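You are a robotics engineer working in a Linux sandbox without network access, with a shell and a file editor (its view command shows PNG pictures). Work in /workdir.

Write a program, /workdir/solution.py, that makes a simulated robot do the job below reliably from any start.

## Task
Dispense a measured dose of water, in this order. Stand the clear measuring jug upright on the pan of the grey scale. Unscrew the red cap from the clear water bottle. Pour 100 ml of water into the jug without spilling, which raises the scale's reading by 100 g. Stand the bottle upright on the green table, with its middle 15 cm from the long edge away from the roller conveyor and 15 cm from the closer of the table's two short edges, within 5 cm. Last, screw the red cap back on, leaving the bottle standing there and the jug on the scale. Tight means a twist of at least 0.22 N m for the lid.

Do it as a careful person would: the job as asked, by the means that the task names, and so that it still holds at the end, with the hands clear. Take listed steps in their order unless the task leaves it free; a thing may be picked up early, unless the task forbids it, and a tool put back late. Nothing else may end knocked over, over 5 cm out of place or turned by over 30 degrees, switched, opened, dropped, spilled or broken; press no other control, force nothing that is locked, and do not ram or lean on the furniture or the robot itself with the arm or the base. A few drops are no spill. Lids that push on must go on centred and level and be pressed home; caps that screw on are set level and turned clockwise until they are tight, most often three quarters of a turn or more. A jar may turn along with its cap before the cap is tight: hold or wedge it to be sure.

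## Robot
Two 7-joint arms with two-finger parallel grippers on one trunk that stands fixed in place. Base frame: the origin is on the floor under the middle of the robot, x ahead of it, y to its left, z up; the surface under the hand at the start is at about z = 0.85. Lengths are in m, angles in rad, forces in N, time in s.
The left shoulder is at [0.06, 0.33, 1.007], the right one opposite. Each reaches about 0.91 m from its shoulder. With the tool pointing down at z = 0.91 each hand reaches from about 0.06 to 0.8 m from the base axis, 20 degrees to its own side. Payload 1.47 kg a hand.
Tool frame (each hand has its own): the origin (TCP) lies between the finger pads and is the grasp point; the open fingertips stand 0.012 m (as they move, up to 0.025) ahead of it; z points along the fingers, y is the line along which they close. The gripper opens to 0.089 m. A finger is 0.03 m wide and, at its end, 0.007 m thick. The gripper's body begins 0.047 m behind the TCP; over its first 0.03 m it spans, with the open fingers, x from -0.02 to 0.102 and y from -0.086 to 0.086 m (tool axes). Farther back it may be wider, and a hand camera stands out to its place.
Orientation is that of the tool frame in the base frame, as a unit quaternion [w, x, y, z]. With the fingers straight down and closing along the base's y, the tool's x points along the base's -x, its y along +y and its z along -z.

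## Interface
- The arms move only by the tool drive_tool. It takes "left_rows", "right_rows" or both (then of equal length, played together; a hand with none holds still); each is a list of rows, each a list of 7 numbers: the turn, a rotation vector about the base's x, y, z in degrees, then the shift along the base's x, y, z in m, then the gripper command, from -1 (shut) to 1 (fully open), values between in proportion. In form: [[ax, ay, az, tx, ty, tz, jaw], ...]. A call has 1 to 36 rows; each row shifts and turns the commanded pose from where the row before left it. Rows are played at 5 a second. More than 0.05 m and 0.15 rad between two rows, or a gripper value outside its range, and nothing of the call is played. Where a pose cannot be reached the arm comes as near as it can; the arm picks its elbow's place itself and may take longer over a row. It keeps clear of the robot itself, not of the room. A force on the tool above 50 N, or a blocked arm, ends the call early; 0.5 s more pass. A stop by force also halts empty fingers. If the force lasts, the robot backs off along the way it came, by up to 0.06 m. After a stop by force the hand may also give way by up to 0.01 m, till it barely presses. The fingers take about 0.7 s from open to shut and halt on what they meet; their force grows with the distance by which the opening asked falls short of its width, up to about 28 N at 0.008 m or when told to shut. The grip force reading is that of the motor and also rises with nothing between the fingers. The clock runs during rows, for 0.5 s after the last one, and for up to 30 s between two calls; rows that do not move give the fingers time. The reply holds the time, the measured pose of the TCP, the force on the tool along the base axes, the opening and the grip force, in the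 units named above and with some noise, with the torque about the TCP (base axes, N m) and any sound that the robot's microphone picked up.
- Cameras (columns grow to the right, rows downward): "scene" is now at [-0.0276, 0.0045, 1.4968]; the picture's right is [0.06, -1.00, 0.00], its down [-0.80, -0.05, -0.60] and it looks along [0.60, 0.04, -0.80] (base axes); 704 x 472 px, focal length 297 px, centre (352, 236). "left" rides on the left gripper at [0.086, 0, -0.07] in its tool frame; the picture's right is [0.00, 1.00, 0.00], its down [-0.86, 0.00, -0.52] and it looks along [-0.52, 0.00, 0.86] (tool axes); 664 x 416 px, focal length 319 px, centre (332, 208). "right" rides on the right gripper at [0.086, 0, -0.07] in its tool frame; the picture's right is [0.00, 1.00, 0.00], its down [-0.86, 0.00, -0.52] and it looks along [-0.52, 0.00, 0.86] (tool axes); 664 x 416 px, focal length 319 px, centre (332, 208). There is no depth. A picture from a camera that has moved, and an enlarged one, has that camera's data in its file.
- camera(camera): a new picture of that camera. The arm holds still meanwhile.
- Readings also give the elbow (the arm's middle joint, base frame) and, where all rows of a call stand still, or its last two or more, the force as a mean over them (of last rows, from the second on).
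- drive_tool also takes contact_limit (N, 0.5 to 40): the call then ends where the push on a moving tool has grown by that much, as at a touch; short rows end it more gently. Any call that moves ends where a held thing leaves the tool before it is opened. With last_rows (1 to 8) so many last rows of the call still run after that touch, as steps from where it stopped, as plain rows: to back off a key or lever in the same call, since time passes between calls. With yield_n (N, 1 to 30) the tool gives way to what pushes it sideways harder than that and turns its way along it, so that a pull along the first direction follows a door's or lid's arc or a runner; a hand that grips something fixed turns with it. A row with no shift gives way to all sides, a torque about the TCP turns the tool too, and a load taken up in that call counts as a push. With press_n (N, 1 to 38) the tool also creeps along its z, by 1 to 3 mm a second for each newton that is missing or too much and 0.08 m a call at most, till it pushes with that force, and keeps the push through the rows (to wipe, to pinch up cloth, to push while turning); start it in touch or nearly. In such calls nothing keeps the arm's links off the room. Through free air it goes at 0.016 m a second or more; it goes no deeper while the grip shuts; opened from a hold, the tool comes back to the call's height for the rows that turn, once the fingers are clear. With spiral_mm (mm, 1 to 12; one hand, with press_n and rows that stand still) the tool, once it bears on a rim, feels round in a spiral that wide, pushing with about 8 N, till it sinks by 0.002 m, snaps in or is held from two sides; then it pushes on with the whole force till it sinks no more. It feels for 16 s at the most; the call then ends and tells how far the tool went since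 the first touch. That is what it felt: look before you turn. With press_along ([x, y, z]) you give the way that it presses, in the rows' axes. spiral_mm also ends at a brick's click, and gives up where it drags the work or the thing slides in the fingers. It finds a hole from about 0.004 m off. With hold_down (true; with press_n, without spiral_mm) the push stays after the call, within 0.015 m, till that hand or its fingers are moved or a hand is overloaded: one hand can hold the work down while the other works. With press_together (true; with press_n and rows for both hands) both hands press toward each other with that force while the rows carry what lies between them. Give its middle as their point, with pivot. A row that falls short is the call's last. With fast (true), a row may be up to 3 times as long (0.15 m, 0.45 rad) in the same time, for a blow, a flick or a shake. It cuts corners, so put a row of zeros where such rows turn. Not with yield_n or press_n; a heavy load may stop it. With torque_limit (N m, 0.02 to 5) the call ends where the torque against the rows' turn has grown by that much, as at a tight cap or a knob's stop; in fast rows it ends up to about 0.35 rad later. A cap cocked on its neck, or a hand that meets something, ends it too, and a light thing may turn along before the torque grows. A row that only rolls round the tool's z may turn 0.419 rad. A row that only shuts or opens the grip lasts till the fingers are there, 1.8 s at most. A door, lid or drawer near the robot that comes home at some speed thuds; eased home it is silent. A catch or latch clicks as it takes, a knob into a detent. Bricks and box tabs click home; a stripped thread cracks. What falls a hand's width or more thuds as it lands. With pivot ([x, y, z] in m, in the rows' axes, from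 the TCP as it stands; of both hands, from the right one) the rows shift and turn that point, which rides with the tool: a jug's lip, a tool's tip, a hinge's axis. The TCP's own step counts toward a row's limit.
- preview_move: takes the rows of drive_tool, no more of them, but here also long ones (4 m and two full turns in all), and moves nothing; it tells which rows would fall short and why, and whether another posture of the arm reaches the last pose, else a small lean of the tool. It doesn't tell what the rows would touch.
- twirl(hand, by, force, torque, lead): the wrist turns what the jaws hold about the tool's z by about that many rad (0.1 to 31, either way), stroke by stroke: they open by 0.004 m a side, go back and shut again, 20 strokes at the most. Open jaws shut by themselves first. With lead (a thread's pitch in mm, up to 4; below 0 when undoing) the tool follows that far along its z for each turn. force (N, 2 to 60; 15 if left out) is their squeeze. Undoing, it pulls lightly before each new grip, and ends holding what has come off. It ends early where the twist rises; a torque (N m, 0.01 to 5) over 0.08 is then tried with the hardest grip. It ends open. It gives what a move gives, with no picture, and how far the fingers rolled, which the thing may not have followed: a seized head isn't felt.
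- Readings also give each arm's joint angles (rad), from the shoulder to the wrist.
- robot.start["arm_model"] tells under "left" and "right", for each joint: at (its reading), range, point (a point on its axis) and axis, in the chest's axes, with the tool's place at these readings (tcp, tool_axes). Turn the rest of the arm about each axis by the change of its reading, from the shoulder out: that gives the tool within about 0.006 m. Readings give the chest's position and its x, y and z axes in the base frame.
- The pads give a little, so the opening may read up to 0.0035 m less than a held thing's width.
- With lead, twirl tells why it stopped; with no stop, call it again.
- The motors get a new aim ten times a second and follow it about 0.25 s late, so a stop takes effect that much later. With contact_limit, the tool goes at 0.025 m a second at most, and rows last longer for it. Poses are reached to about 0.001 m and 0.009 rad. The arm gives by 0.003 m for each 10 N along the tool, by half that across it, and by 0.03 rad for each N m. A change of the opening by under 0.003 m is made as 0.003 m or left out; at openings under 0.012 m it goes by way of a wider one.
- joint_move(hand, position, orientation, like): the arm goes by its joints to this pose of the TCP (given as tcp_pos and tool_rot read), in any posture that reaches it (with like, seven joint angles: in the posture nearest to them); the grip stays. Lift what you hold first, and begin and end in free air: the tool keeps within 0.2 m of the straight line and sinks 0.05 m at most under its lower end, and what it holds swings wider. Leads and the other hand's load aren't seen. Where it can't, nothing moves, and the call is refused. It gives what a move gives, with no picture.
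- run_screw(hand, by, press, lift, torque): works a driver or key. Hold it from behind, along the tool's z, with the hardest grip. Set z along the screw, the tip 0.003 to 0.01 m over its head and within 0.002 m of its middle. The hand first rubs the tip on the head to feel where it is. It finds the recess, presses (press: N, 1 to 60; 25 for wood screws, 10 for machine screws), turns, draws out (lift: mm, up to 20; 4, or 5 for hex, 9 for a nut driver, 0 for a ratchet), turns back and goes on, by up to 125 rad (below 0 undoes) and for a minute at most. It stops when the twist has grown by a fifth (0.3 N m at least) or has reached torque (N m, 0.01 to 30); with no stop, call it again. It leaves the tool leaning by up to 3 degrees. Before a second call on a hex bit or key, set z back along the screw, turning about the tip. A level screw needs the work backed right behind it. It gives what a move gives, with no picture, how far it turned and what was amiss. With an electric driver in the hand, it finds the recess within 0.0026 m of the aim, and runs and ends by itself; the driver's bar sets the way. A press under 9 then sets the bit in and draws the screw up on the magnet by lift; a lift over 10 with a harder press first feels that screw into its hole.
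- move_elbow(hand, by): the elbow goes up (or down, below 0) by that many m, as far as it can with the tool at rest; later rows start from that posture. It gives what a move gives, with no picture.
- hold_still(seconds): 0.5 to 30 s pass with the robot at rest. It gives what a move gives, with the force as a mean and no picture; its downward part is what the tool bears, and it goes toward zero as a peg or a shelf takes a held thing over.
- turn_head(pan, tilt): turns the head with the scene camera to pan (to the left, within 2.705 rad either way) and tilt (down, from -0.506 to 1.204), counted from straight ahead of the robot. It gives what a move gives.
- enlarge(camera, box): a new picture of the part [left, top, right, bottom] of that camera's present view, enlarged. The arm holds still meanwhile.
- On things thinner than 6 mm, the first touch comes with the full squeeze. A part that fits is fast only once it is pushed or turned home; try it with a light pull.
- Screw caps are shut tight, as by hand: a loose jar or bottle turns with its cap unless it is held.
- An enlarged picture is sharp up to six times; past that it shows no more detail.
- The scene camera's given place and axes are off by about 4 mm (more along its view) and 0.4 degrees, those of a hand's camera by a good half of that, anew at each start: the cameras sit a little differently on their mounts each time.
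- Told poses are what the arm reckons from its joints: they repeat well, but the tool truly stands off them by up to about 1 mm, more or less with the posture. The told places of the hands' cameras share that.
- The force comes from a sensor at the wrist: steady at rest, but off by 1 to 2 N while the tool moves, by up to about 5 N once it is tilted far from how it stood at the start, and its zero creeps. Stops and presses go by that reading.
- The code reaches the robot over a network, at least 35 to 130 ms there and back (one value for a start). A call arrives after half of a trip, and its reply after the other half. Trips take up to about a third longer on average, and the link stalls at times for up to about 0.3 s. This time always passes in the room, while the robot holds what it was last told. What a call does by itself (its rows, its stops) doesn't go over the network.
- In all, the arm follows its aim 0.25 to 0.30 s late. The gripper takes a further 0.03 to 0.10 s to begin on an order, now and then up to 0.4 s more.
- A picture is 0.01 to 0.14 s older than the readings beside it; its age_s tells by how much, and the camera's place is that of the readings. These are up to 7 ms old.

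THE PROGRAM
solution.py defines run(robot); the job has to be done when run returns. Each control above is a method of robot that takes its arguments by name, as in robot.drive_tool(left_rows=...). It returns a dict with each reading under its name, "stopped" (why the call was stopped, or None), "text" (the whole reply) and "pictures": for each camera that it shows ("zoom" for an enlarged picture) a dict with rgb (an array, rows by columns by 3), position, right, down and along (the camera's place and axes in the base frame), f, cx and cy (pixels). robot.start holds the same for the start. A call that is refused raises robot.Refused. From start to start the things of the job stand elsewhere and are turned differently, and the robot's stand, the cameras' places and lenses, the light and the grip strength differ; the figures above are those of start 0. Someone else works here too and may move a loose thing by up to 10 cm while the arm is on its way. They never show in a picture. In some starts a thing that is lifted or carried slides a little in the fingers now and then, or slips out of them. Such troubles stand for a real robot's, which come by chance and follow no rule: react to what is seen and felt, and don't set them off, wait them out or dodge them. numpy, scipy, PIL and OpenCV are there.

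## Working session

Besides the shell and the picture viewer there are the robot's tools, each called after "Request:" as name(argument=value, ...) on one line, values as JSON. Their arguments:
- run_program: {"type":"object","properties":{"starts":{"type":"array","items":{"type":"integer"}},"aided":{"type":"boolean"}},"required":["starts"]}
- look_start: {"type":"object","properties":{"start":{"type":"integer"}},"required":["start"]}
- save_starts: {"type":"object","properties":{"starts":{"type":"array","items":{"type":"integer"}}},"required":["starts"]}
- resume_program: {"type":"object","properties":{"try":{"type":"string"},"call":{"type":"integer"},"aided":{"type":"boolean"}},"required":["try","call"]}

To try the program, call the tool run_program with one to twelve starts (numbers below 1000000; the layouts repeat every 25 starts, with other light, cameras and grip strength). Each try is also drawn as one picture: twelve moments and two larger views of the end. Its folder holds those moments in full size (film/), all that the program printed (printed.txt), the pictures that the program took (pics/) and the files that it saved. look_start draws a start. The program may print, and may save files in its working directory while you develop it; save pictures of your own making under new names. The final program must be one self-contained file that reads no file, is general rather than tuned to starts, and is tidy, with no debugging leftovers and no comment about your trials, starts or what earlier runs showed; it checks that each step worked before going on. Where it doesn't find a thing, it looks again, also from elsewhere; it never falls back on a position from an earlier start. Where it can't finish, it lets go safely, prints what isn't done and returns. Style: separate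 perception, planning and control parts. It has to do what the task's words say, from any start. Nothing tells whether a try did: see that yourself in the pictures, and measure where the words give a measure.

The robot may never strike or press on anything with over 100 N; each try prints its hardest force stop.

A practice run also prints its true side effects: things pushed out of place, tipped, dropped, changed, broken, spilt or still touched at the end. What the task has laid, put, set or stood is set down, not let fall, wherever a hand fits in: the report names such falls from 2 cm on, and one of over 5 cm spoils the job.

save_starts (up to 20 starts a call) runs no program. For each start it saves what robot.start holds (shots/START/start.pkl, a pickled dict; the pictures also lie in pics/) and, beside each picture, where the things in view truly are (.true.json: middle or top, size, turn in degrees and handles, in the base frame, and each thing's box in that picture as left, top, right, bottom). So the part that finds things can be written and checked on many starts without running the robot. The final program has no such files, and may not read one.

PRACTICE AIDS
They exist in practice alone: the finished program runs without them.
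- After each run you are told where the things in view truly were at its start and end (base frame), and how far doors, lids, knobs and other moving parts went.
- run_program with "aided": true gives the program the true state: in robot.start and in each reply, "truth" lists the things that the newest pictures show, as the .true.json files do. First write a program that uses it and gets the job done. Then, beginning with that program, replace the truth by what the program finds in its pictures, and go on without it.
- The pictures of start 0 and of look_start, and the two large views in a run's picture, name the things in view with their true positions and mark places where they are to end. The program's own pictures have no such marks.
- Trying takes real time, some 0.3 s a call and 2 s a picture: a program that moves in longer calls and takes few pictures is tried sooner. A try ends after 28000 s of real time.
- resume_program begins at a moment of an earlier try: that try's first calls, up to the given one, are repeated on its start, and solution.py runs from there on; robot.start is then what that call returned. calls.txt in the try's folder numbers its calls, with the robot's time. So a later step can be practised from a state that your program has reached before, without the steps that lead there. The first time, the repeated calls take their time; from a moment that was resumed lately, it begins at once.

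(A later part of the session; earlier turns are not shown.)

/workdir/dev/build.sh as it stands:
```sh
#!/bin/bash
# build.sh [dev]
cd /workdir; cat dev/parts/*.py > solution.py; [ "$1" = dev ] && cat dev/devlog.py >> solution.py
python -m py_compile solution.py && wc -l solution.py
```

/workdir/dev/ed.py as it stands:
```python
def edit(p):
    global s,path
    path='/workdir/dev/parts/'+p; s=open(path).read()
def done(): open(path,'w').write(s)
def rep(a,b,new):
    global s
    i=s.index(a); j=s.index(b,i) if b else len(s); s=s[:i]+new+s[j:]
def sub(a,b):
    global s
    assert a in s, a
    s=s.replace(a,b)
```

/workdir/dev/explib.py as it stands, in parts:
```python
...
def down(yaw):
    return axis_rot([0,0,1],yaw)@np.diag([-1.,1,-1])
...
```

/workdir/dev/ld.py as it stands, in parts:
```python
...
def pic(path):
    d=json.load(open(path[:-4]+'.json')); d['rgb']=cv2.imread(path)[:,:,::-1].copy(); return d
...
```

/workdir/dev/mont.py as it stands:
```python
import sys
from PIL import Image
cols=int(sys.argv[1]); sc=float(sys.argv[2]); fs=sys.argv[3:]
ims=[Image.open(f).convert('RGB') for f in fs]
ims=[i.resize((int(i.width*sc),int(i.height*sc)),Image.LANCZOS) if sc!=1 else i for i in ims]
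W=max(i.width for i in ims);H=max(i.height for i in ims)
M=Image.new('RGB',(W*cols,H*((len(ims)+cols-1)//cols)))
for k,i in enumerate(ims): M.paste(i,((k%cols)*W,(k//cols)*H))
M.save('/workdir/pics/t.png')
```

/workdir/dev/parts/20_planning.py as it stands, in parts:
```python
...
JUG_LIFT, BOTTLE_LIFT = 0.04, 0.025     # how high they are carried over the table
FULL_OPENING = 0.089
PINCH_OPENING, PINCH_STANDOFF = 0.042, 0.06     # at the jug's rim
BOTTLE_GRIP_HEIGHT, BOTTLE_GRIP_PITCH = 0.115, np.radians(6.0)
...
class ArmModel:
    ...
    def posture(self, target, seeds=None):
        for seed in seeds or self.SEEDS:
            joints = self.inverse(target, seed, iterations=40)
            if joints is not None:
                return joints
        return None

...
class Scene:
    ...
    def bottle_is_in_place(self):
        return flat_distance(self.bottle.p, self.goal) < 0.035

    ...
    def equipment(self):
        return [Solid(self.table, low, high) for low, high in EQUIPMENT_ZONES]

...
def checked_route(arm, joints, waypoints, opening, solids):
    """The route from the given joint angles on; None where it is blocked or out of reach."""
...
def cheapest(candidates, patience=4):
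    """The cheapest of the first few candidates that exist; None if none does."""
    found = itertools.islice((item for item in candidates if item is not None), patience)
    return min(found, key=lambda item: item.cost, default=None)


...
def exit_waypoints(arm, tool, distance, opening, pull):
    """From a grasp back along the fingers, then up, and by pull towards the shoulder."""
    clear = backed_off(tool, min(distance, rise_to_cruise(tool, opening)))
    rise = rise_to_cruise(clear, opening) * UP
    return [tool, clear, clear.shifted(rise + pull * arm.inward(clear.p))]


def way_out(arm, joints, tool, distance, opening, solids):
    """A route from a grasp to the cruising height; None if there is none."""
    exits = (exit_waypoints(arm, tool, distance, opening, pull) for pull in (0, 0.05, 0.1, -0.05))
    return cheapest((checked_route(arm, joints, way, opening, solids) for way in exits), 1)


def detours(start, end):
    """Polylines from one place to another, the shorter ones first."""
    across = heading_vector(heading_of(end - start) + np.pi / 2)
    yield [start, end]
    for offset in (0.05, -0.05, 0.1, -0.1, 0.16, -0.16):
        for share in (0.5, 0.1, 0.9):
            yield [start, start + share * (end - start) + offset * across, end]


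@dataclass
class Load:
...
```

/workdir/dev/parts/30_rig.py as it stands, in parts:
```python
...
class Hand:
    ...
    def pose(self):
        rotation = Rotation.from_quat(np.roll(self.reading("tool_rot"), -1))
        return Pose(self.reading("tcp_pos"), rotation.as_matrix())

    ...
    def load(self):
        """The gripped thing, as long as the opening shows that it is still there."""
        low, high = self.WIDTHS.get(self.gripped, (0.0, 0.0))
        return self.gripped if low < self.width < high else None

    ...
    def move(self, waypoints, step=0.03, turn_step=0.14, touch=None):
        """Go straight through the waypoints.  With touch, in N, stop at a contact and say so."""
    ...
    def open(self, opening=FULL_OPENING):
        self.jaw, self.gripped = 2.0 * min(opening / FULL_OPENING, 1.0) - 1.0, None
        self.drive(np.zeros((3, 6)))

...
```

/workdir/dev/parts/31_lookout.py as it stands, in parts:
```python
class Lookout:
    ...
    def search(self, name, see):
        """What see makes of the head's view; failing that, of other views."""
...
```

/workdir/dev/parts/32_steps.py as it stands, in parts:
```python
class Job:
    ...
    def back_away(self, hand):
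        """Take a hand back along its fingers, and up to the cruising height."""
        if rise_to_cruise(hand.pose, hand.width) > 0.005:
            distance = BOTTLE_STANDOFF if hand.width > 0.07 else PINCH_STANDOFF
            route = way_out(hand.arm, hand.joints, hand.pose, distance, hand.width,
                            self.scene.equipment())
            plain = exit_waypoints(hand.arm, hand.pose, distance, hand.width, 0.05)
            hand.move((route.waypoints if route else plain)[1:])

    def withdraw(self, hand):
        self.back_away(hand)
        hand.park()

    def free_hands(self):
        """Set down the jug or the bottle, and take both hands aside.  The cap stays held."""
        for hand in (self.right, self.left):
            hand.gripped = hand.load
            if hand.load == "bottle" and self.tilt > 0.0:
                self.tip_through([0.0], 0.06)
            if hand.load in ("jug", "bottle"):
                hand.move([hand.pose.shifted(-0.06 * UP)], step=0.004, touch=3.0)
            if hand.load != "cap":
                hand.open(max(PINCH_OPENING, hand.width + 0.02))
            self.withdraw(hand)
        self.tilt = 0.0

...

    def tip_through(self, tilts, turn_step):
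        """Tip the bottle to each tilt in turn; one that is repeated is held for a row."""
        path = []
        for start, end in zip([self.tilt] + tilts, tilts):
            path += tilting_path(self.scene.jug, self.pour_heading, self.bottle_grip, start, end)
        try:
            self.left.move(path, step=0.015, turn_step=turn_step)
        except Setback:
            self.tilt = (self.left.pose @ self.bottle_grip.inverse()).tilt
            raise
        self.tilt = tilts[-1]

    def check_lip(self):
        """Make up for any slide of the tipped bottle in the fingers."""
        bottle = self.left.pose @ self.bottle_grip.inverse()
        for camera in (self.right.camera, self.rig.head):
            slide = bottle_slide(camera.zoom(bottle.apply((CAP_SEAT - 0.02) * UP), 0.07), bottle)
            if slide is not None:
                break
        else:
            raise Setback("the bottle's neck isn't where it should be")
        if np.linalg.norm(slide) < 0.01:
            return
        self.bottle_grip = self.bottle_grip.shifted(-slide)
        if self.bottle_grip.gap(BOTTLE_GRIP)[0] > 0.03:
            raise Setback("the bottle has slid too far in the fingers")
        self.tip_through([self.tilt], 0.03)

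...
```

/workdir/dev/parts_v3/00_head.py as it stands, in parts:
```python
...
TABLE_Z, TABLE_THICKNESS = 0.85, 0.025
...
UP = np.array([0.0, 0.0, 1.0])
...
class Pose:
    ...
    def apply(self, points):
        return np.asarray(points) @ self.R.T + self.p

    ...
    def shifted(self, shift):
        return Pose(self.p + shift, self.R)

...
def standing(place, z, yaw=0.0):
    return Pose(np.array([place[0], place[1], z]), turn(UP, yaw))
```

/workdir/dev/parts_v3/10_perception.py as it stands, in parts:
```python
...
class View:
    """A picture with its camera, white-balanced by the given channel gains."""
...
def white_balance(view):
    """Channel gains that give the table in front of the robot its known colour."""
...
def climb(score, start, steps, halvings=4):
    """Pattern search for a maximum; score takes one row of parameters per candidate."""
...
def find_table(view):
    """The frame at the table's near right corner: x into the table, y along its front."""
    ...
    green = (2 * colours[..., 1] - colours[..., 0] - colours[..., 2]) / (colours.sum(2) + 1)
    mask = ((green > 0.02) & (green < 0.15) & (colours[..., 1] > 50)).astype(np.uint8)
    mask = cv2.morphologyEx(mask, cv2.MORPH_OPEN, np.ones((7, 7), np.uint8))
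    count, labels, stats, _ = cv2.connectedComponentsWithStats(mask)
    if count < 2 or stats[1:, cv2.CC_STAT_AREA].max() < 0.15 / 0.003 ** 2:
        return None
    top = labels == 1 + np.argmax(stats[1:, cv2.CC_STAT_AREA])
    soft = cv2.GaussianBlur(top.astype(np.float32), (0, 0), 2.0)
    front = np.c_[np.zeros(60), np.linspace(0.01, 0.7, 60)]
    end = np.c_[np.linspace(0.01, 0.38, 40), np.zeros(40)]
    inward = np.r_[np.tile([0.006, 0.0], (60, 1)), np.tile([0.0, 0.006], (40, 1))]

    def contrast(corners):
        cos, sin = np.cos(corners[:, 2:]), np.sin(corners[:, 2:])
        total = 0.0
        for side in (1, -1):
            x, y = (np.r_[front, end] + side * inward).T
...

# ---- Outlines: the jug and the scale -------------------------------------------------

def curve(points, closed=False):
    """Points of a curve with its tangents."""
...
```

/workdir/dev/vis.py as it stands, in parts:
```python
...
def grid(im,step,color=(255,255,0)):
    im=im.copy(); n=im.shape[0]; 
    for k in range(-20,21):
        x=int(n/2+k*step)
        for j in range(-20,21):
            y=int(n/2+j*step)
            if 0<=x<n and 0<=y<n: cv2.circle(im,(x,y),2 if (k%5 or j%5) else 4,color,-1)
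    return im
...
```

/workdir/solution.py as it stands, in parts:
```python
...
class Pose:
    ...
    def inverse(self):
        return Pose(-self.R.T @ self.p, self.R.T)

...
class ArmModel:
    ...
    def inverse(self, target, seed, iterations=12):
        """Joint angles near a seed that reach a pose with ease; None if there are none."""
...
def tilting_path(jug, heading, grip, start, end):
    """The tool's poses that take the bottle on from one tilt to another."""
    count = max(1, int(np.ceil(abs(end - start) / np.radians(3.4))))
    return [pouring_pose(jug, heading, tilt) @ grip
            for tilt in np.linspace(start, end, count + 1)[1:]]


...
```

View /workdir/pics/t.png

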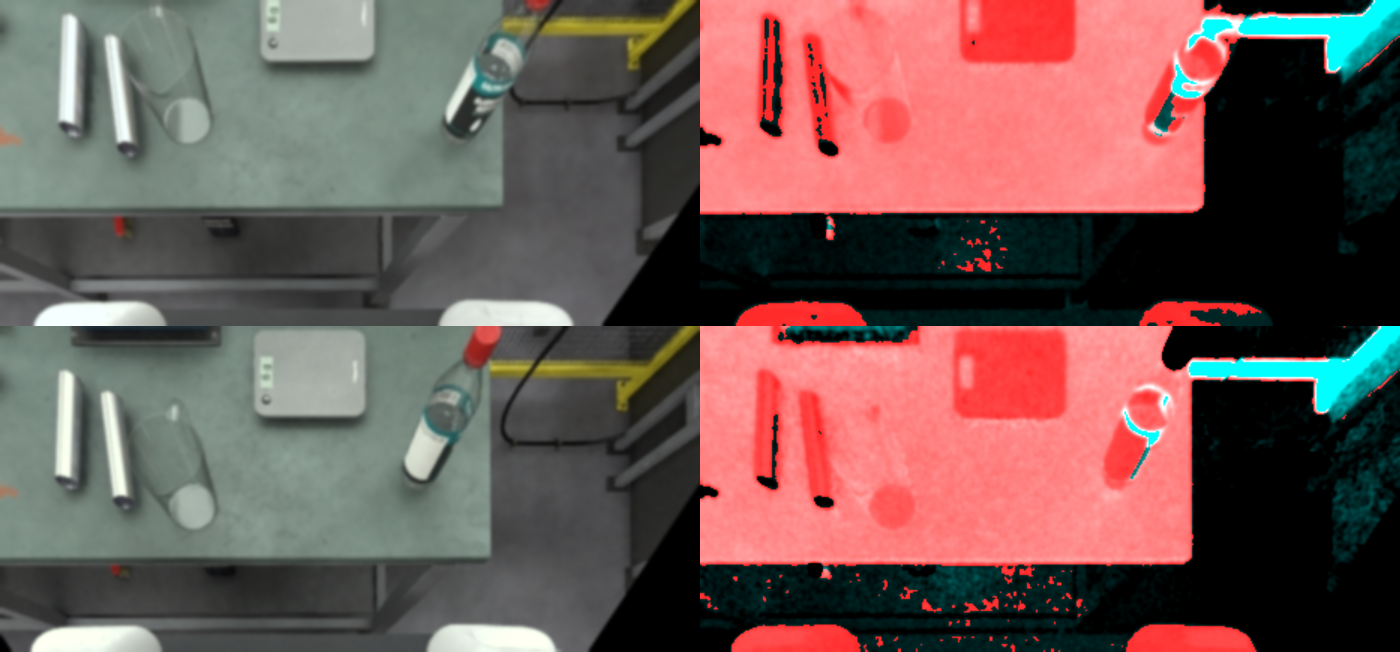

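```bash
cd /workdir; grep -n -A32 -m1 "HOOK" runs/027_start109/log.txt | cut -c1-250; python dev/mont.py 3 0.6 $(ls runs/027_start109/film/*.png | tail -9)
```

```text
252:HOOK loosened left
253-130 t=238.2 drive_tool left_rows=15 | [0.6176, -0.1373, 1.0346] q[0.5, 0.4, 0.3, 1.8, -2.5, 0.8, 0.6] F[0.1, 0.4, -5.9] T[0.49, -0.09, -0.05] w0.0712
254-      truth bottle [0.607, -0.182, 1.008] 14.0 54  INHAND [0.0521 0.0072 0.007 ]
255-      truth cap [0.515, 0.012, 1.247] -89.0 34  INHAND [ 0.0011 -0.0002  0.0189]
256-131 t=None enlarge camera=right box=[396, 119, 545, 268]
257-    bottle_slide -> None
258-132 t=None enlarge camera=scene box=[346, 109, 409, 173]
259-    bottle_slide -> None
260-== exception in pour Setback("the bottle's neck isn't where it should be")
261-== clear_up
262-== free_hands
263-== withdraw
264-== back_away
265-133 t=240.8 joint_move hand=right | [0.28, -0.4607, 1.2696] q[-0.0, -0.5, -0.3, 1.6, -0.1, 2.1, 1.2] F[0.1, 0.3, -0.1] T[-0.03, 0.02, 0.0] w0.034
266-      truth bottle [0.606, -0.182, 1.008] 14.0 54  INHAND [0.052  0.0072 0.0064]
267-      truth cap [0.28, -0.461, 1.251] 139.0 1  INHAND [0.0003 0.     0.0186]
268-134 t=241.9 hold_still seconds=0.5 L F[0.0, 0.2, -5.7] T[0.5, -0.07, -0.01] R F[0.1, 0.3, 0.0]
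269-      truth bottle [0.607, -0.182, 1.008] 14.0 54  INHAND [0.0518 0.0074 0.0074]
270-      truth cap [0.281, -0.46, 1.251] 139.0 1  INHAND [-0.0004 -0.0005  0.0186]
271-135 t=246.6 drive_tool left_rows=20 | [0.6071, -0.1824, 1.0238] q[0.8, 0.5, 0.2, 1.7, -2.3, 0.8, -0.7] F[-1.7, -3.4, 26.7] T[-1.42, 0.29, -0.07] w0.072
272-      truth bottle [0.608, -0.183, 0.972] 28.0 2  INHAND [0.0515 0.0038 0.0041]
273-      truth cap [0.28, -0.46, 1.251] 139.0 1  INHAND [ 0.     -0.0003  0.0187]
274-== exception in free_hands Setback('the left hand fell short of its aim')
275-== exception in clear_up Setback('the left hand fell short of its aim')
276-== clear_up
277-== free_hands
278-== withdraw
279-== back_away
280-136 t=247.9 drive_tool left_rows=3 | [0.6091, -0.1744, 1.0101] q[0.8, 0.5, 0.1, 1.7, -2.2, 0.8, -0.7] F[-0.1, 0.9, -2.5] T[0.21, 0.07, -0.02] w0.0732 {'stopped': 'stopped in row 3 (left hand): the force on the tool passed its limit at 50 N (the r
281-      truth bottle [0.609, -0.175, 0.972] 29.0 0  INHAND [0.038  0.0001 0.0031]
282-== exception in free_hands Setback('the left hand was stopped in row 3 (left hand): the force on the tool passed its limit at 50 N (the readings are from after the stop); the commanded pose is now the measured one')
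283-== exception in clear_up Setback('the left hand was stopped in row 3 (left hand): the force on the tool passed its limit at 50 N (the readings are from after the stop); the commanded pose is now the measured one')
284-== clear_up
```

View /workdir/pics/t.png

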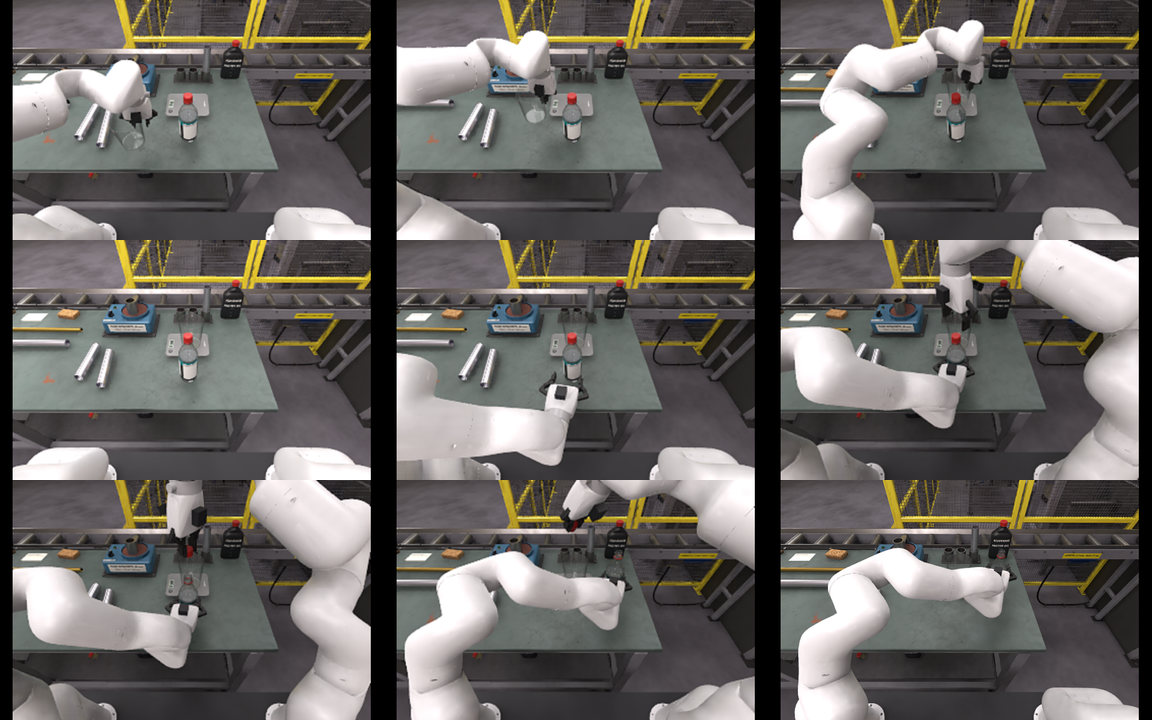

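```bash
cd /workdir; cat > /tmp/e.py <<'EOF'
exec(open('/workdir/dev/ed.py').read())
edit('10_perception.py')
rep('''    front = np.c_[np.zeros(60)''','''

# ---- Outlines''','''    front = np.c_[np.zeros(50), np.linspace(0.01, 0.7, 50)]
    end = np.c_[np.linspace(0.01, 0.38, 50), np.zeros(50)]
    inward = np.repeat([(0.006, 0.0), (0.0, 0.006)], 50, axis=0)

    def contrasts(corners):
        """For each row of x, y and yaw, how well the front and the end follow the border."""
        cos, sin = np.cos(corners[:, 2:]), np.sin(corners[:, 2:])
        total = 0.0
        for side in (1, -1):
            x, y = (np.r_[front, end] + side * inward).T
            cells = np.dstack([corners[:, 1:2] + sin * x + cos * y - grid[0, 0, 1],
                               corners[:, 0:1] + cos * x - sin * y - grid[0, 0, 0]]) / 0.003
            total = total + side * cv2.remap(soft, np.float32(cells), None, cv2.INTER_LINEAR)
        return total.reshape(-1, 2, 50).mean(axis=2)

    first_cells = [np.median(top.argmax(axis)[top.any(axis)]) for axis in (0, 1)]
    guess = grid[0, 0, :2] + 0.003 * np.array(first_cells)
    corner, _ = climb(lambda rows: contrasts(rows).sum(axis=1), [*guess, 0.0], [0.008, 0.008, 0.02])
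    if contrasts(corner[None]).min() < 0.3:
        return None
    # The front face is green too, so the border seen there is that face's lower edge.
    corner[0] += TABLE_THICKNESS * (corner[0] - view.position[0]) / (view.position[2] - TABLE_Z)
    return standing(corner, TABLE_Z, corner[2])
''')
done()
edit('20_planning.py')
rep('def way_out','def detours','''def way_out(arm, joints, tool, distance, opening, solids):
    """A route from a grasp to the cruising height; None if there is none."""
    exits = (exit_waypoints(arm, tool, distance, opening, pull) for pull in EXIT_PULLS[:4])
    return cheapest((checked_route(arm, joints, way, opening, solids) for way in exits), 1)


def way_up(arm, joints, tool, distance, opening, solids):
    """Waypoints to the cruising height, also from where the arm is stretched too far for ease."""
    route = way_out(arm, joints, tool, distance, opening, solids)
    if route:
        return route.waypoints
    exits = [exit_waypoints(arm, tool, distance, opening, pull) for pull in EXIT_PULLS]
    return next((way for way in exits if arm.posture(way[-1], [joints]) is not None), exits[2])


''')
sub('''FULL_OPENING = 0.089
''','''EXIT_PULLS = (0.0, 0.05, 0.1, -0.05, 0.15, 0.2)     # towards the shoulder, on the way up
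FULL_OPENING = 0.089
''')
sub('self.goal) < 0.035','self.goal) < 0.025')
done()
edit('32_steps.py')
rep('''            route = way_out(hand.arm''','''
    def withdraw''','''            hand.move(way_up(hand.arm, hand.joints, hand.pose, distance, hand.width,
                             self.scene.equipment())[1:])
''')
sub('''                self.tip_through([0.0], 0.06)
            if hand.load in ("jug", "bottle"):
                hand.move([hand.pose.shifted(-0.06 * UP)], step=0.004, touch=3.0)
''','''                self.tip_through([0.0], 0.06, rise=0.08)    # it may have slid down
            if hand.load in ("jug", "bottle"):
                hand.move([hand.pose.shifted(-0.14 * UP)], step=0.004, touch=3.0)
''')
sub('''    def tip_through(self, tilts, turn_step):''','''    def tip_through(self, tilts, turn_step, rise=0.0):''')
sub('''        try:
            self.left.move(path, step''','''        path = [pose.shifted((k + 1) / len(path) * rise * UP) for k, pose in enumerate(path)]
        try:
            self.left.move(path, step''')
done()
EOF
python /tmp/e.py; cat > dev/t33.py <<'EOF'
exec(open('/workdir/dev/ld.py').read())
import re
E=[]
for r in sorted(glob.glob('/workdir/runs/0[12]*_start*')):
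    if not os.path.exists(r+'/log.txt'): continue
    m=re.search(r'truth pan \[([^\]]*)\]',open(r+'/log.txt').read())
    fs=sorted(glob.glob(r+'/pics/*scene.png'))
    if not m or len(fs)<3: continue
    pan=np.array(eval(m.group(1))); g=white_balance(View(pic(fs[0])))
    t=find_table(View(pic(fs[2]),g))
    if t is None: print(r,'None'); continue
    e=(t.apply([0.15,0.15,0])-pan)[:2]+[0.21,0.202]; E.append(e)
    if np.abs(e).max()>0.011: print(r,e,np.degrees(t.yaw))
E=np.array(E); print(len(E),E.mean(0),E.std(0),np.abs(E).max(0))
E=[]
for s in sorted(glob.glob('/workdir/shots/*')):
    f=glob.glob(s+'/pics/*scene.png')[0]; T=json.load(open(glob.glob(s+'/**/*scene*.true.json',recursive=True)[0])); T=T.get('things',T) if isinstance(T,dict) else T
    pan=[x for x in T if x['name']=='kitchen scale pan']
    if not pan: continue
    v=View(pic(f)); t=find_table(View(pic(f),white_balance(v)))
    if t is None: print(s,'None'); continue
    e=(t.apply([0.15,0.15,0])-pan[0]['top'])[:2]+[0.21,0.202]; E.append(e)
    if np.abs(e).max()>0.011: print(s,e,np.degrees(t.yaw))
E=np.array(E); print(len(E),E.mean(0),E.std(0),np.abs(E).max(0))
EOF
python dev/t33.py
```

```text
/workdir/runs/016_start20 [-0.0017  0.012 ] 0.0
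/workdir/runs/024_start121 [-0.0077  0.017 ] 0.0
58 [-0.0009 -0.0008] [0.0038 0.0053] [0.008 0.017]
/workdir/shots/20 [0.001 0.012] 0.0
/workdir/shots/29 [ 0.0083 -0.012 ] 0.0
45 [-0.0006 -0.0004] [0.0035 0.0054] [0.0083 0.012 ]
```

```bash
cd /workdir; dev/build.sh dev; echo '_MAP={(0.452,0.013):"tiltslip",(0.491,-0.1):"lateslip"}' >> solution.py; cat dev/hooks.py >> solution.py; python -m py_compile solution.py
```

```text
2224 solution.py
```

Request:
run_program(starts=[109,104,110], aided=true)

```text
start 109: the program ran to its end; ended at 423 s after 238 calls; force stops 0; side effects: none; picture: runs/028_start109/film.png
truly, at the start (base frame, m): measuring jug middle [0.414, 0.248, 0.922], turned -140.0 degrees; kitchen scale pan top [0.65, 0.002, 0.868], turned 180.0 degrees; deionised water bottle middle [0.452, 0.013, 0.971], turned 45.0 degrees; deburring table top [0.45, 0.13, 0.85], turned 180.0 degrees; lid middle [0.452, 0.013, 1.085], turned 45.0 degrees; kitchen scale tare button middle [0.595, 0.106, 0.869], slid to -0.0 (shut 0.0, open 0.002); silver tube sample middle [0.491, 0.398, 0.87], turned -83.0 degrees; kitchen scale middle [0.65, 0.02, 0.859], turned 180.0 degrees
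truly, at the end (base frame, m): measuring jug middle [0.64, 0.0, 0.94], turned 176.0 degrees; kitchen scale pan top [0.65, 0.002, 0.868], turned 180.0 degrees; deionised water bottle middle [0.639, -0.228, 0.973], turned 50.0 degrees; deburring table top [0.45, 0.13, 0.85], turned 180.0 degrees; lid middle [0.368, -0.29, 0.861], turned -122.0 degrees
truly, parts that move: kitchen scale tare button slides from 0 (shut) to 2 (open) mm: -0 at the start, -0 to -0 on the way, -0 at the end; abrasive disc turns from 0 (shut) to 360 (open) degrees: 0 at the start, 0 to 0 on the way, 0 at the end; deburrer switch turns from 0 (shut) to 60 (open) degrees: 0 at the start, 0 to 0 on the way, 0 at the end
HOOK {'name': 'tiltslip', 'done': True}
Trying again: the bottle's neck isn't where it should be.
Trying again: the left hand doesn't hold the bottle.
Trying again: the bottle's neck isn't under the hand.
Trying again: the bottle's neck isn't under the hand.
Stopped: the bottle's neck isn't under the hand. Not done: pour the water; stand the bottle in its place; screw the cap on; clear the hands.

start 104: the program ran to its end; ended at 575 s after 367 calls; force stops 0; side effects: none; picture: runs/028_start104/film.png
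truly, at the start (base frame, m): measuring jug middle [0.423, 0.158, 0.922], turned -60.0 degrees; kitchen scale pan top [0.7, 0.002, 0.868], turned 180.0 degrees; deionised water bottle middle [0.491, -0.1, 0.971], turned 99.0 degrees; deburring table top [0.5, 0.13, 0.85], turned 180.0 degrees; lid middle [0.491, -0.1, 1.085], turned 99.0 degrees; kitchen scale tare button middle [0.645, 0.106, 0.869], slid to -0.0 (shut 0.0, open 0.002)
truly, at the end (base frame, m): measuring jug middle [0.706, -0.008, 0.94], turned -49.0 degrees; kitchen scale pan top [0.7, 0.002, 0.868], turned 180.0 degrees; deionised water bottle middle [0.496, -0.205, 0.971], turned 84.0 degrees; deburring table top [0.5, 0.13, 0.85], turned 180.0 degrees; lid middle [0.496, -0.205, 1.086], turned -7.0 degrees
truly, parts that move: kitchen scale tare button slides from 0 (shut) to 2 (open) mm: -0 at the start, -0 to -0 on the way, -0 at the end; abrasive disc turns from 0 (shut) to 360 (open) degrees: 0 at the start, 0 to 0 on the way, 0 at the end; deburrer switch turns from 0 (shut) to 60 (open) degrees: 0 at the start, 0 to 0 on the way, 0 at the end
HOOK {'name': 'lateslip', 'done': True}
Trying again: the bottle has slipped or met something.
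Poured 100 g.
All steps are done.

start 110: the program ran to its end; ended at 532 s after 343 calls; force stops 0; side effects: none; picture: runs/028_start110/film.png
truly, at the start (base frame, m): measuring jug middle [0.523, 0.226, 0.922], turned 4.0 degrees; kitchen scale pan top [0.7, -0.048, 0.868], turned 180.0 degrees; deionised water bottle middle [0.494, -0.309, 0.971], turned -81.0 degrees; deburring table top [0.5, 0.08, 0.85], turned 180.0 degrees; lid middle [0.494, -0.309, 1.085], turned -81.0 degrees; kitchen scale tare button middle [0.645, 0.056, 0.869], slid to -0.0 (shut 0.0, open 0.002)
truly, at the end (base frame, m): measuring jug middle [0.714, -0.052, 0.94], turned -2.0 degrees; kitchen scale pan top [0.7, -0.048, 0.868], turned 180.0 degrees; deionised water bottle middle [0.489, -0.259, 0.971], turned -81.0 degrees; deburring table top [0.5, 0.08, 0.85], turned 180.0 degrees; lid middle [0.489, -0.259, 1.086], turned 167.0 degrees
truly, parts that move: kitchen scale tare button slides from 0 (shut) to 2 (open) mm: -0 at the start, -0 to -0 on the way, -0 at the end; deburrer switch turns from 0 (shut) to 60 (open) degrees: 0 at the start, 0 to 0 on the way, 0 at the end; abrasive disc turns from 0 (shut) to 360 (open) degrees: 0 at the start, 0 to 0 on the way, 0 at the end
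Trying again: the jug has been moved.
Poured 99 g.
All steps are done.
```

```bash
cd /workdir; grep -n -A150 -m1 "HOOK" runs/028_start109/log.txt | grep -v "truth cap\|^[0-9]*-== \(back\|with\)" | sed 's/q\[[^]]*\]//' | cut -c1-200 | head -120; grep -n -B14 -m1 "jug has been moved" runs/028_start110/log.txt | sed 's/q\[[^]]*\]//'| cut -c1-200
```

```text
276:HOOK loosened left
277-130 t=235.0 drive_tool left_rows=16 | [0.6216, -0.1383, 1.0334]  F[0.0, 0.3, -5.6] T[0.51, -0.03, -0.02] w0.0709
278-      truth bottle [0.614, -0.183, 1.004] 17.0 49  INHAND [0.0525 0.0085 0.0098]
280-131 t=None enlarge camera=right box=[402, 117, 553, 267]
281-      truth bottle [0.614, -0.183, 1.003] 17.0 49  INHAND [0.0529 0.0094 0.0098]
282-    bottle_slide -> None
283-132 t=None enlarge camera=scene box=[346, 107, 410, 171]
284-      truth bottle [0.614, -0.183, 1.004] 17.0 49  INHAND [0.0525 0.0085 0.0098]
285-    bottle_slide -> None
286-== exception in pour Setback("the bottle's neck isn't where it should be")
287-== clear_up
288-== free_hands
291-133 t=237.7 joint_move hand=right | [0.2795, -0.4607, 1.2696]  F[0.2, 0.5, -0.4] T[-0.07, 0.04, 0.0] w0.034
293-134 t=238.8 hold_still seconds=0.5 L F[0.1, 0.3, -5.6] T[0.49, -0.04, -0.03] R F[0.2, 0.4, -0.3]
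294-135 t=242.4 drive_tool left_rows=20 | [0.612, -0.1705, 1.0794]  F[-0.4, -1.0, 2.8] T[-0.36, 0.16, -0.06] w0.03 {'stopped': 'stopped in row 16 (left hand): the held thing left the tool; the command
295-      truth bottle [0.611, -0.209, 0.974] 44.0 20 
297-== exception in free_hands Setback("the left hand doesn't hold the bottle")
298-== exception in clear_up Setback("the left hand doesn't hold the bottle")
299-== clear_up
300-== free_hands
303-136 t=244.1 drive_tool left_rows=3 | [0.6121, -0.1705, 1.0794]  F[0.2, 0.3, 0.3] T[0.01, 0.02, -0.04] w0.0496
304-      truth bottle [0.604, -0.204, 0.973] 42.0 22 
307-137 t=246.5 drive_tool left_rows=9 | [0.5543, -0.1531, 1.2721]  F[0.2, 0.4, 0.4] T[0.02, 0.03, -0.05] w0.0496
309-138 t=250.1 joint_move hand=left | [0.2794, 0.4603, 1.2704]  F[0.2, 0.1, 0.3] T[-0.02, 0.02, 0.01] w0.0496
311-139 t=251.2 hold_still seconds=0.5 L F[0.0, 0.2, 0.2] T[-0.04, -0.01, 0.01] R F[0.0, 0.3, 0.0]
312-140 t=None enlarge camera=scene box=[293, 156, 397, 259]
313-    find_scale -> S(P([0.6486 0.0214 0.85  ] z[0. 0. 1.] yaw 90 tilt 0) q=0.77)
314-141 t=None enlarge camera=scene box=[368, 81, 499, 212]
315-    find_bottle -> None
316-142 t=None camera camera=scene
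317-    find_bottle -> [ 0.5959 -0.1614  0.85  ]
318-143 t=None enlarge camera=scene box=[297, 125, 408, 236]
319-    find_upright_jug -> S(P([0.6533 0.0005 0.868 ] z[0. 0. 1.] yaw 176 tilt 0) q=0.62)
320-== pour
321-== place_jug
322-== open_bottle
323-== hold_bottle
324-144 t=None enlarge camera=scene box=[361, 84, 494, 216]
325-    find_bottle -> None
326-145 t=None camera camera=scene
327-    find_bottle -> [ 0.5963 -0.1617  0.85  ]
328-146 t=256.1 joint_move hand=left | [0.4497, -0.0002, 1.2852]  F[0.1, 0.5, 0.3] T[0.01, 0.04, -0.05] w0.0496
329-147 t=257.2 hold_still seconds=0.5 L F[0.0, 0.3, 0.4] T[0.01, 0.04, -0.04] R F[0.2, 0.2, 0.2]
330-148 t=258.8 drive_tool left_rows=3 | [0.4499, 0.0001, 1.2853]  F[0.1, 0.3, 0.5] T[0.01, 0.05, -0.04] w0.0883
331-149 t=261.2 drive_tool left_rows=5 | [0.5, -0.1396, 1.2754]  F[0.1, 0.3, 0.5] T[0.0, 0.04, -0.04] w0.0883
332-150 t=None enlarge camera=scene box=[361, 84, 494, 216]
333-    find_bottle -> None
334-151 t=None camera camera=scene
335-    find_bottle -> None
336-152 t=274.0 drive_tool left_rows=30 contact_limit=4.0 | [0.4994, -0.1392, 0.975]  F[0.0, 0.4, 0.5] T[0.01, 0.06, -0.04] w0.0883
337-153 t=None enlarge camera=scene box=[361, 84, 494, 216]
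338-    find_bottle -> None
339-154 t=None camera camera=scene
340-    find_bottle -> None
341-== grip_bottle
342-== sight_neck
343-155 t=276.9 joint_move hand=right | [0.5576, -0.1746, 1.215]  F[0.3, 0.3, -0.4] T[-0.05, 0.05, -0.01] w0.034
345-156 t=278.0 hold_still seconds=0.5 L F[0.0, 0.3, 0.5] T[0.02, 0.06, -0.03] R F[0.2, 0.4, -0.3]
346-157 t=279.8 drive_tool right_rows=2 | [0.5589, -0.1729, 1.1638]  F[0.0, 0.3, -0.2] T[-0.05, 0.01, 0.0] w0.034
348-158 t=280.9 hold_still seconds=0.5 L F[0.2, 0.3, 0.5] T[0.0, 0.05, -0.03] R F[0.1, 0.3, -0.2]
349-159 t=None enlarge camera=right box=[182, 110, 342, 270]
350-    find_bottle -> [ 0.6096 -0.1674  0.85  ]
351-160 t=286.4 drive_tool right_rows=24 | [0.559, -0.1731, 1.1635]  F[0.1, 0.2, -0.1] T[-0.02, 0.02, 0.0] w0.034
353-161 t=287.5 hold_still seconds=0.5 L F[0.3, 0.4, 0.4] T[0.0, 0.05, -0.05] R F[0.1, 0.2, -0.2]
355-162 t=None enlarge camera=right box=[320, 111, 480, 271]
356-    find_bottle -> [ 0.6062 -0.1637  0.85  ]
357-163 t=291.2 drive_tool left_rows=11 contact_limit=4.0 | [0.5494, -0.1525, 0.9708]  F[0.1, 0.4, 0.2] T[0.0, 0.01, -0.05] w0.0883
358-164 t=None enlarge camera=right box=[337, 124, 494, 281]
359-    find_bottle -> [ 0.6079 -0.1655  0.85  ]
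360-165 t=293.1 drive_tool left_rows=6 contact_limit=4.0 | [0.5798, -0.1585, 0.9677]  F[0.1, 0.5, 0.4] T[0.0, 0.05, -0.06] w0.0883
361-      truth bottle [0.629, -0.216, 0.973] 47.0 22 
362-166 t=None enlarge camera=right box=[337, 124, 494, 281]
363-      truth bottle [0.63, -0.217, 0.973] 47.0 22 
364-    find_bottle -> None
365-== exception in grip_bottle Setback("the bottle's neck isn't under the hand")
366-== exception in hold_bottle Setback("the bottle's neck isn't under the hand")
367-== exception in pour Setback("the bottle's neck isn't under the hand")
368-== clear_up
369-== free_hands
372-167 t=294.2 drive_tool right_rows=2 | [0.5596, -0.1719, 1.1919]  F[0.5, 0.1, -0.3] T[-0.02, 0.08, 0.0] w0.034
373-      truth bottle [0.639, -0.228, 0.973] 50.0 22 
375-168 t=298.2 joint_move hand=right | [0.2803, -0.4597, 1.2702]  F[0.2, 0.3, -0.3] T[-0.05, 0.05, 0.0] w0.034
377-169 t=299.3 hold_still seconds=0.5 L F[0.2, 0.5, 0.3] T[0.0, 0.03, -0.06] R F[0.3, 0.2, -0.3]
379-170 t=300.5 drive_tool left_rows=3 | [0.5795, -0.1586, 0.9679]  F[0.1, 0.4, 0.4] T[0.0, 0.05, -0.05] w0.0883
382-171 t=303.9 drive_tool left_rows=14 | [0.4826, -0.1367, 1.275]  F[0.4, 0.4, 0.4] T[0.0, 0.06, -0.05] w0.0883
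383-172 t=307.7 joint_move hand=left | [0.2795, 0.4601, 1.2701]  F[0.0, 0.4, 0.0] T[-0.05, 0.0, 0.02] w0.0883
384-173 t=308.8 hold_still seconds=0.5 L F[0.2, 0.4, 0.0] T[-0.05, 0.03, 0.02] R F[0.5, 0.2, -0.1]
385-174 t=None enlarge camera=scene box=[292, 156, 396, 260]
386-    find_scale -> S(P([0.6486 0.0212 0.85  ] z[0. 0. 1.] yaw 90 tilt 0) q=0.77)
387-175 t=None enlarge camera=scene box=[363, 81, 494, 212]
388-    find_bottle -> None
389-176 t=None camera camera=scene
390-    find_bottle -> [ 0.6628 -0.2068  0.85  ]
391-177 t=None enlarge camera=scene box=[296, 126, 407, 237]
392-    find_upright_jug -> S(P([0.6536 0.0005 0.868 ] z[0. 0. 1.] yaw 176 tilt 0) q=0.62)
393-== pour
394-== place_jug
395-== open_bottle
396-== hold_bottle
397-178 t=None enlarge camera=scene box=[381, 70, 506, 195]
398-    find_bottle -> None
399-179 t=None camera camera=scene
400-    find_bottle -> [ 0.6613 -0.2064  0.85  ]
401-180 t=313.5 joint_move hand=left | [0.4491, -0.0003, 1.2852]  F[0.4, 0.4, 0.4] T[0.0, 0.04, -0.05] w0.0883
402-181 t=314.6 hold_still seconds=0.5 L F[0.3, 0.4, 0.2] T[0.0, 0.02, -0.05] R F[0.4, 0.6, -0.1]
403-182 t=315.8 drive_tool left_rows=3 | [0.45, -0.0002, 1.2851]  F[0.3, 0.4, 0.3] T[-0.01, 0.04, -0.05] w0.0883
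404-183 t=318.9 drive_tool left_rows=8 | [0.5636, -0.1845, 1.2755]  F[0.2, 0.3, 0.2] T[0.0, 0.02, -0.04] w0.0883
405-184 t=None enlarge camera=scene box=[381, 71, 506, 196]
406-    find_bottle -> None
407-185 t=None camera camera=scene
408-    find_bottle -> None
409-186 t=331.8 drive_tool left_rows=30 contact_limit=4.0 | [0.5636, -0.1852, 0.9759]  F[0.5, 0.3, 0.3] T[0.0, 0.04, -0.05] w0.0883
410-187 t=None enlarge camera=scene box=[381, 71, 506, 196]
411-    find_bottle -> None
412-188 t=None camera camera=scene
413-    find_bottle -> [ 0.6642 -0.2071  0.85  ]
414-== grip_bottle
415-== sight_neck
416-189 t=333.9 joint_move hand=right | [0.5647, -0.2259, 1.2138]  F[0.6, 0.7, -0.5] T[-0.07, 0.08, 0.0] w0.034
418-190 t=335.0 hold_still seconds=0.5 L F[0.3, 0.4, 0.4] T[0.01, 0.04, -0.05] R F[0.3, 0.2, -0.1]
23-12 t=None enlarge camera=scene box=[197, 169, 317, 289]
24-    find_upright_jug -> S(P([0.5046 0.2228 0.85  ] z[0. 0. 1.] yaw 4 tilt 0) q=0.82)
25-== place_jug
26-== pinch_jug
27-13 t=19.5 joint_move hand=left | [0.4907, 0.2815, 1.1929]  F[0.1, -0.1, 0.0] T[0.0, 0.01, 0.0] w0.0888
28-14 t=20.6 hold_still seconds=0.5 L F[0.1, -0.1, 0.0] T[0.0, 0.02, 0.0] R F[0.2, 0.1, -0.1]
29-15 t=22.4 drive_tool left_rows=3 | [0.4905, 0.282, 1.1932]  F[0.2, 0.1, -0.1] T[-0.02, 0.02, -0.01] w0.0416
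30-16 t=None enlarge camera=scene box=[440, 111, 581, 252]
31-    find_bottle -> [ 0.4962 -0.3172  0.85  ]
32-17 t=29.7 drive_tool left_rows=17 contact_limit=4.0 | [0.4904, 0.2823, 1.0317]  F[-0.1, 0.1, 0.1] T[-0.02, -0.02, -0.01] w0.0416
33-      truth jug [0.564, 0.164, 0.922] 5.0 0 
34-18 t=30.8 hold_still seconds=0.5 L F[0.0, 0.1, 0.1] T[-0.01, -0.01, -0.01] R F[0.1, 0.0, -0.2]
35-19 t=None camera camera=left
36-    find_upright_jug -> S(P([0.4807 0.2512 0.85  ] z[0. 0. 1.] yaw -155 tilt 0) q=0.15)
37:== exception in pinch_jug Setback('the jug has been moved')
```

```bash
cd /workdir; cat > /tmp/e.py <<'EOF'
exec(open('/workdir/dev/ed.py').read())
edit('32_steps.py')
sub('''                self.tip_through([0.0], 0.06, rise=0.08)    # it may have slid down
''','''                self.right_bottle()
''')
sub('hand.pose.shifted(-0.14 * UP)','hand.pose.shifted(-0.08 * UP)')
rep('    def tip_through(self','    def check_lip','''    def tip_through(self, tilts, turn_step, touch=None):
        """Tip the bottle to each tilt in turn; one that is repeated is held for a row."""
        path = []
        for start, end in zip([self.tilt] + tilts, tilts):
            path += tilting_path(self.scene.jug, self.pour_heading, self.bottle_grip, start, end)
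        try:
            return self.left.move(path, step=0.015, turn_step=turn_step, touch=touch)
        finally:
            reached = (self.left.pose @ self.bottle_grip.inverse()).tilt
            self.tilt = reached if self.left.aim is None else tilts[-1]

    def right_bottle(self):
        """Tip the bottle back with care; if its foot meets the table, it has slid down."""
        for _ in range(6):
            if not self.tip_through([0.0], 0.06, touch=6.0):
                return
            self.bottle_grip = self.bottle_grip.shifted(0.015 * UP)

''')
done()
EOF
python /tmp/e.py; dev/build.sh dev; echo '_MAP={(0.452,0.013):"tiltslip"}' >> solution.py; cat dev/hooks.py >> solution.py; python -m py_compile solution.py
```

```text
2229 solution.py
```

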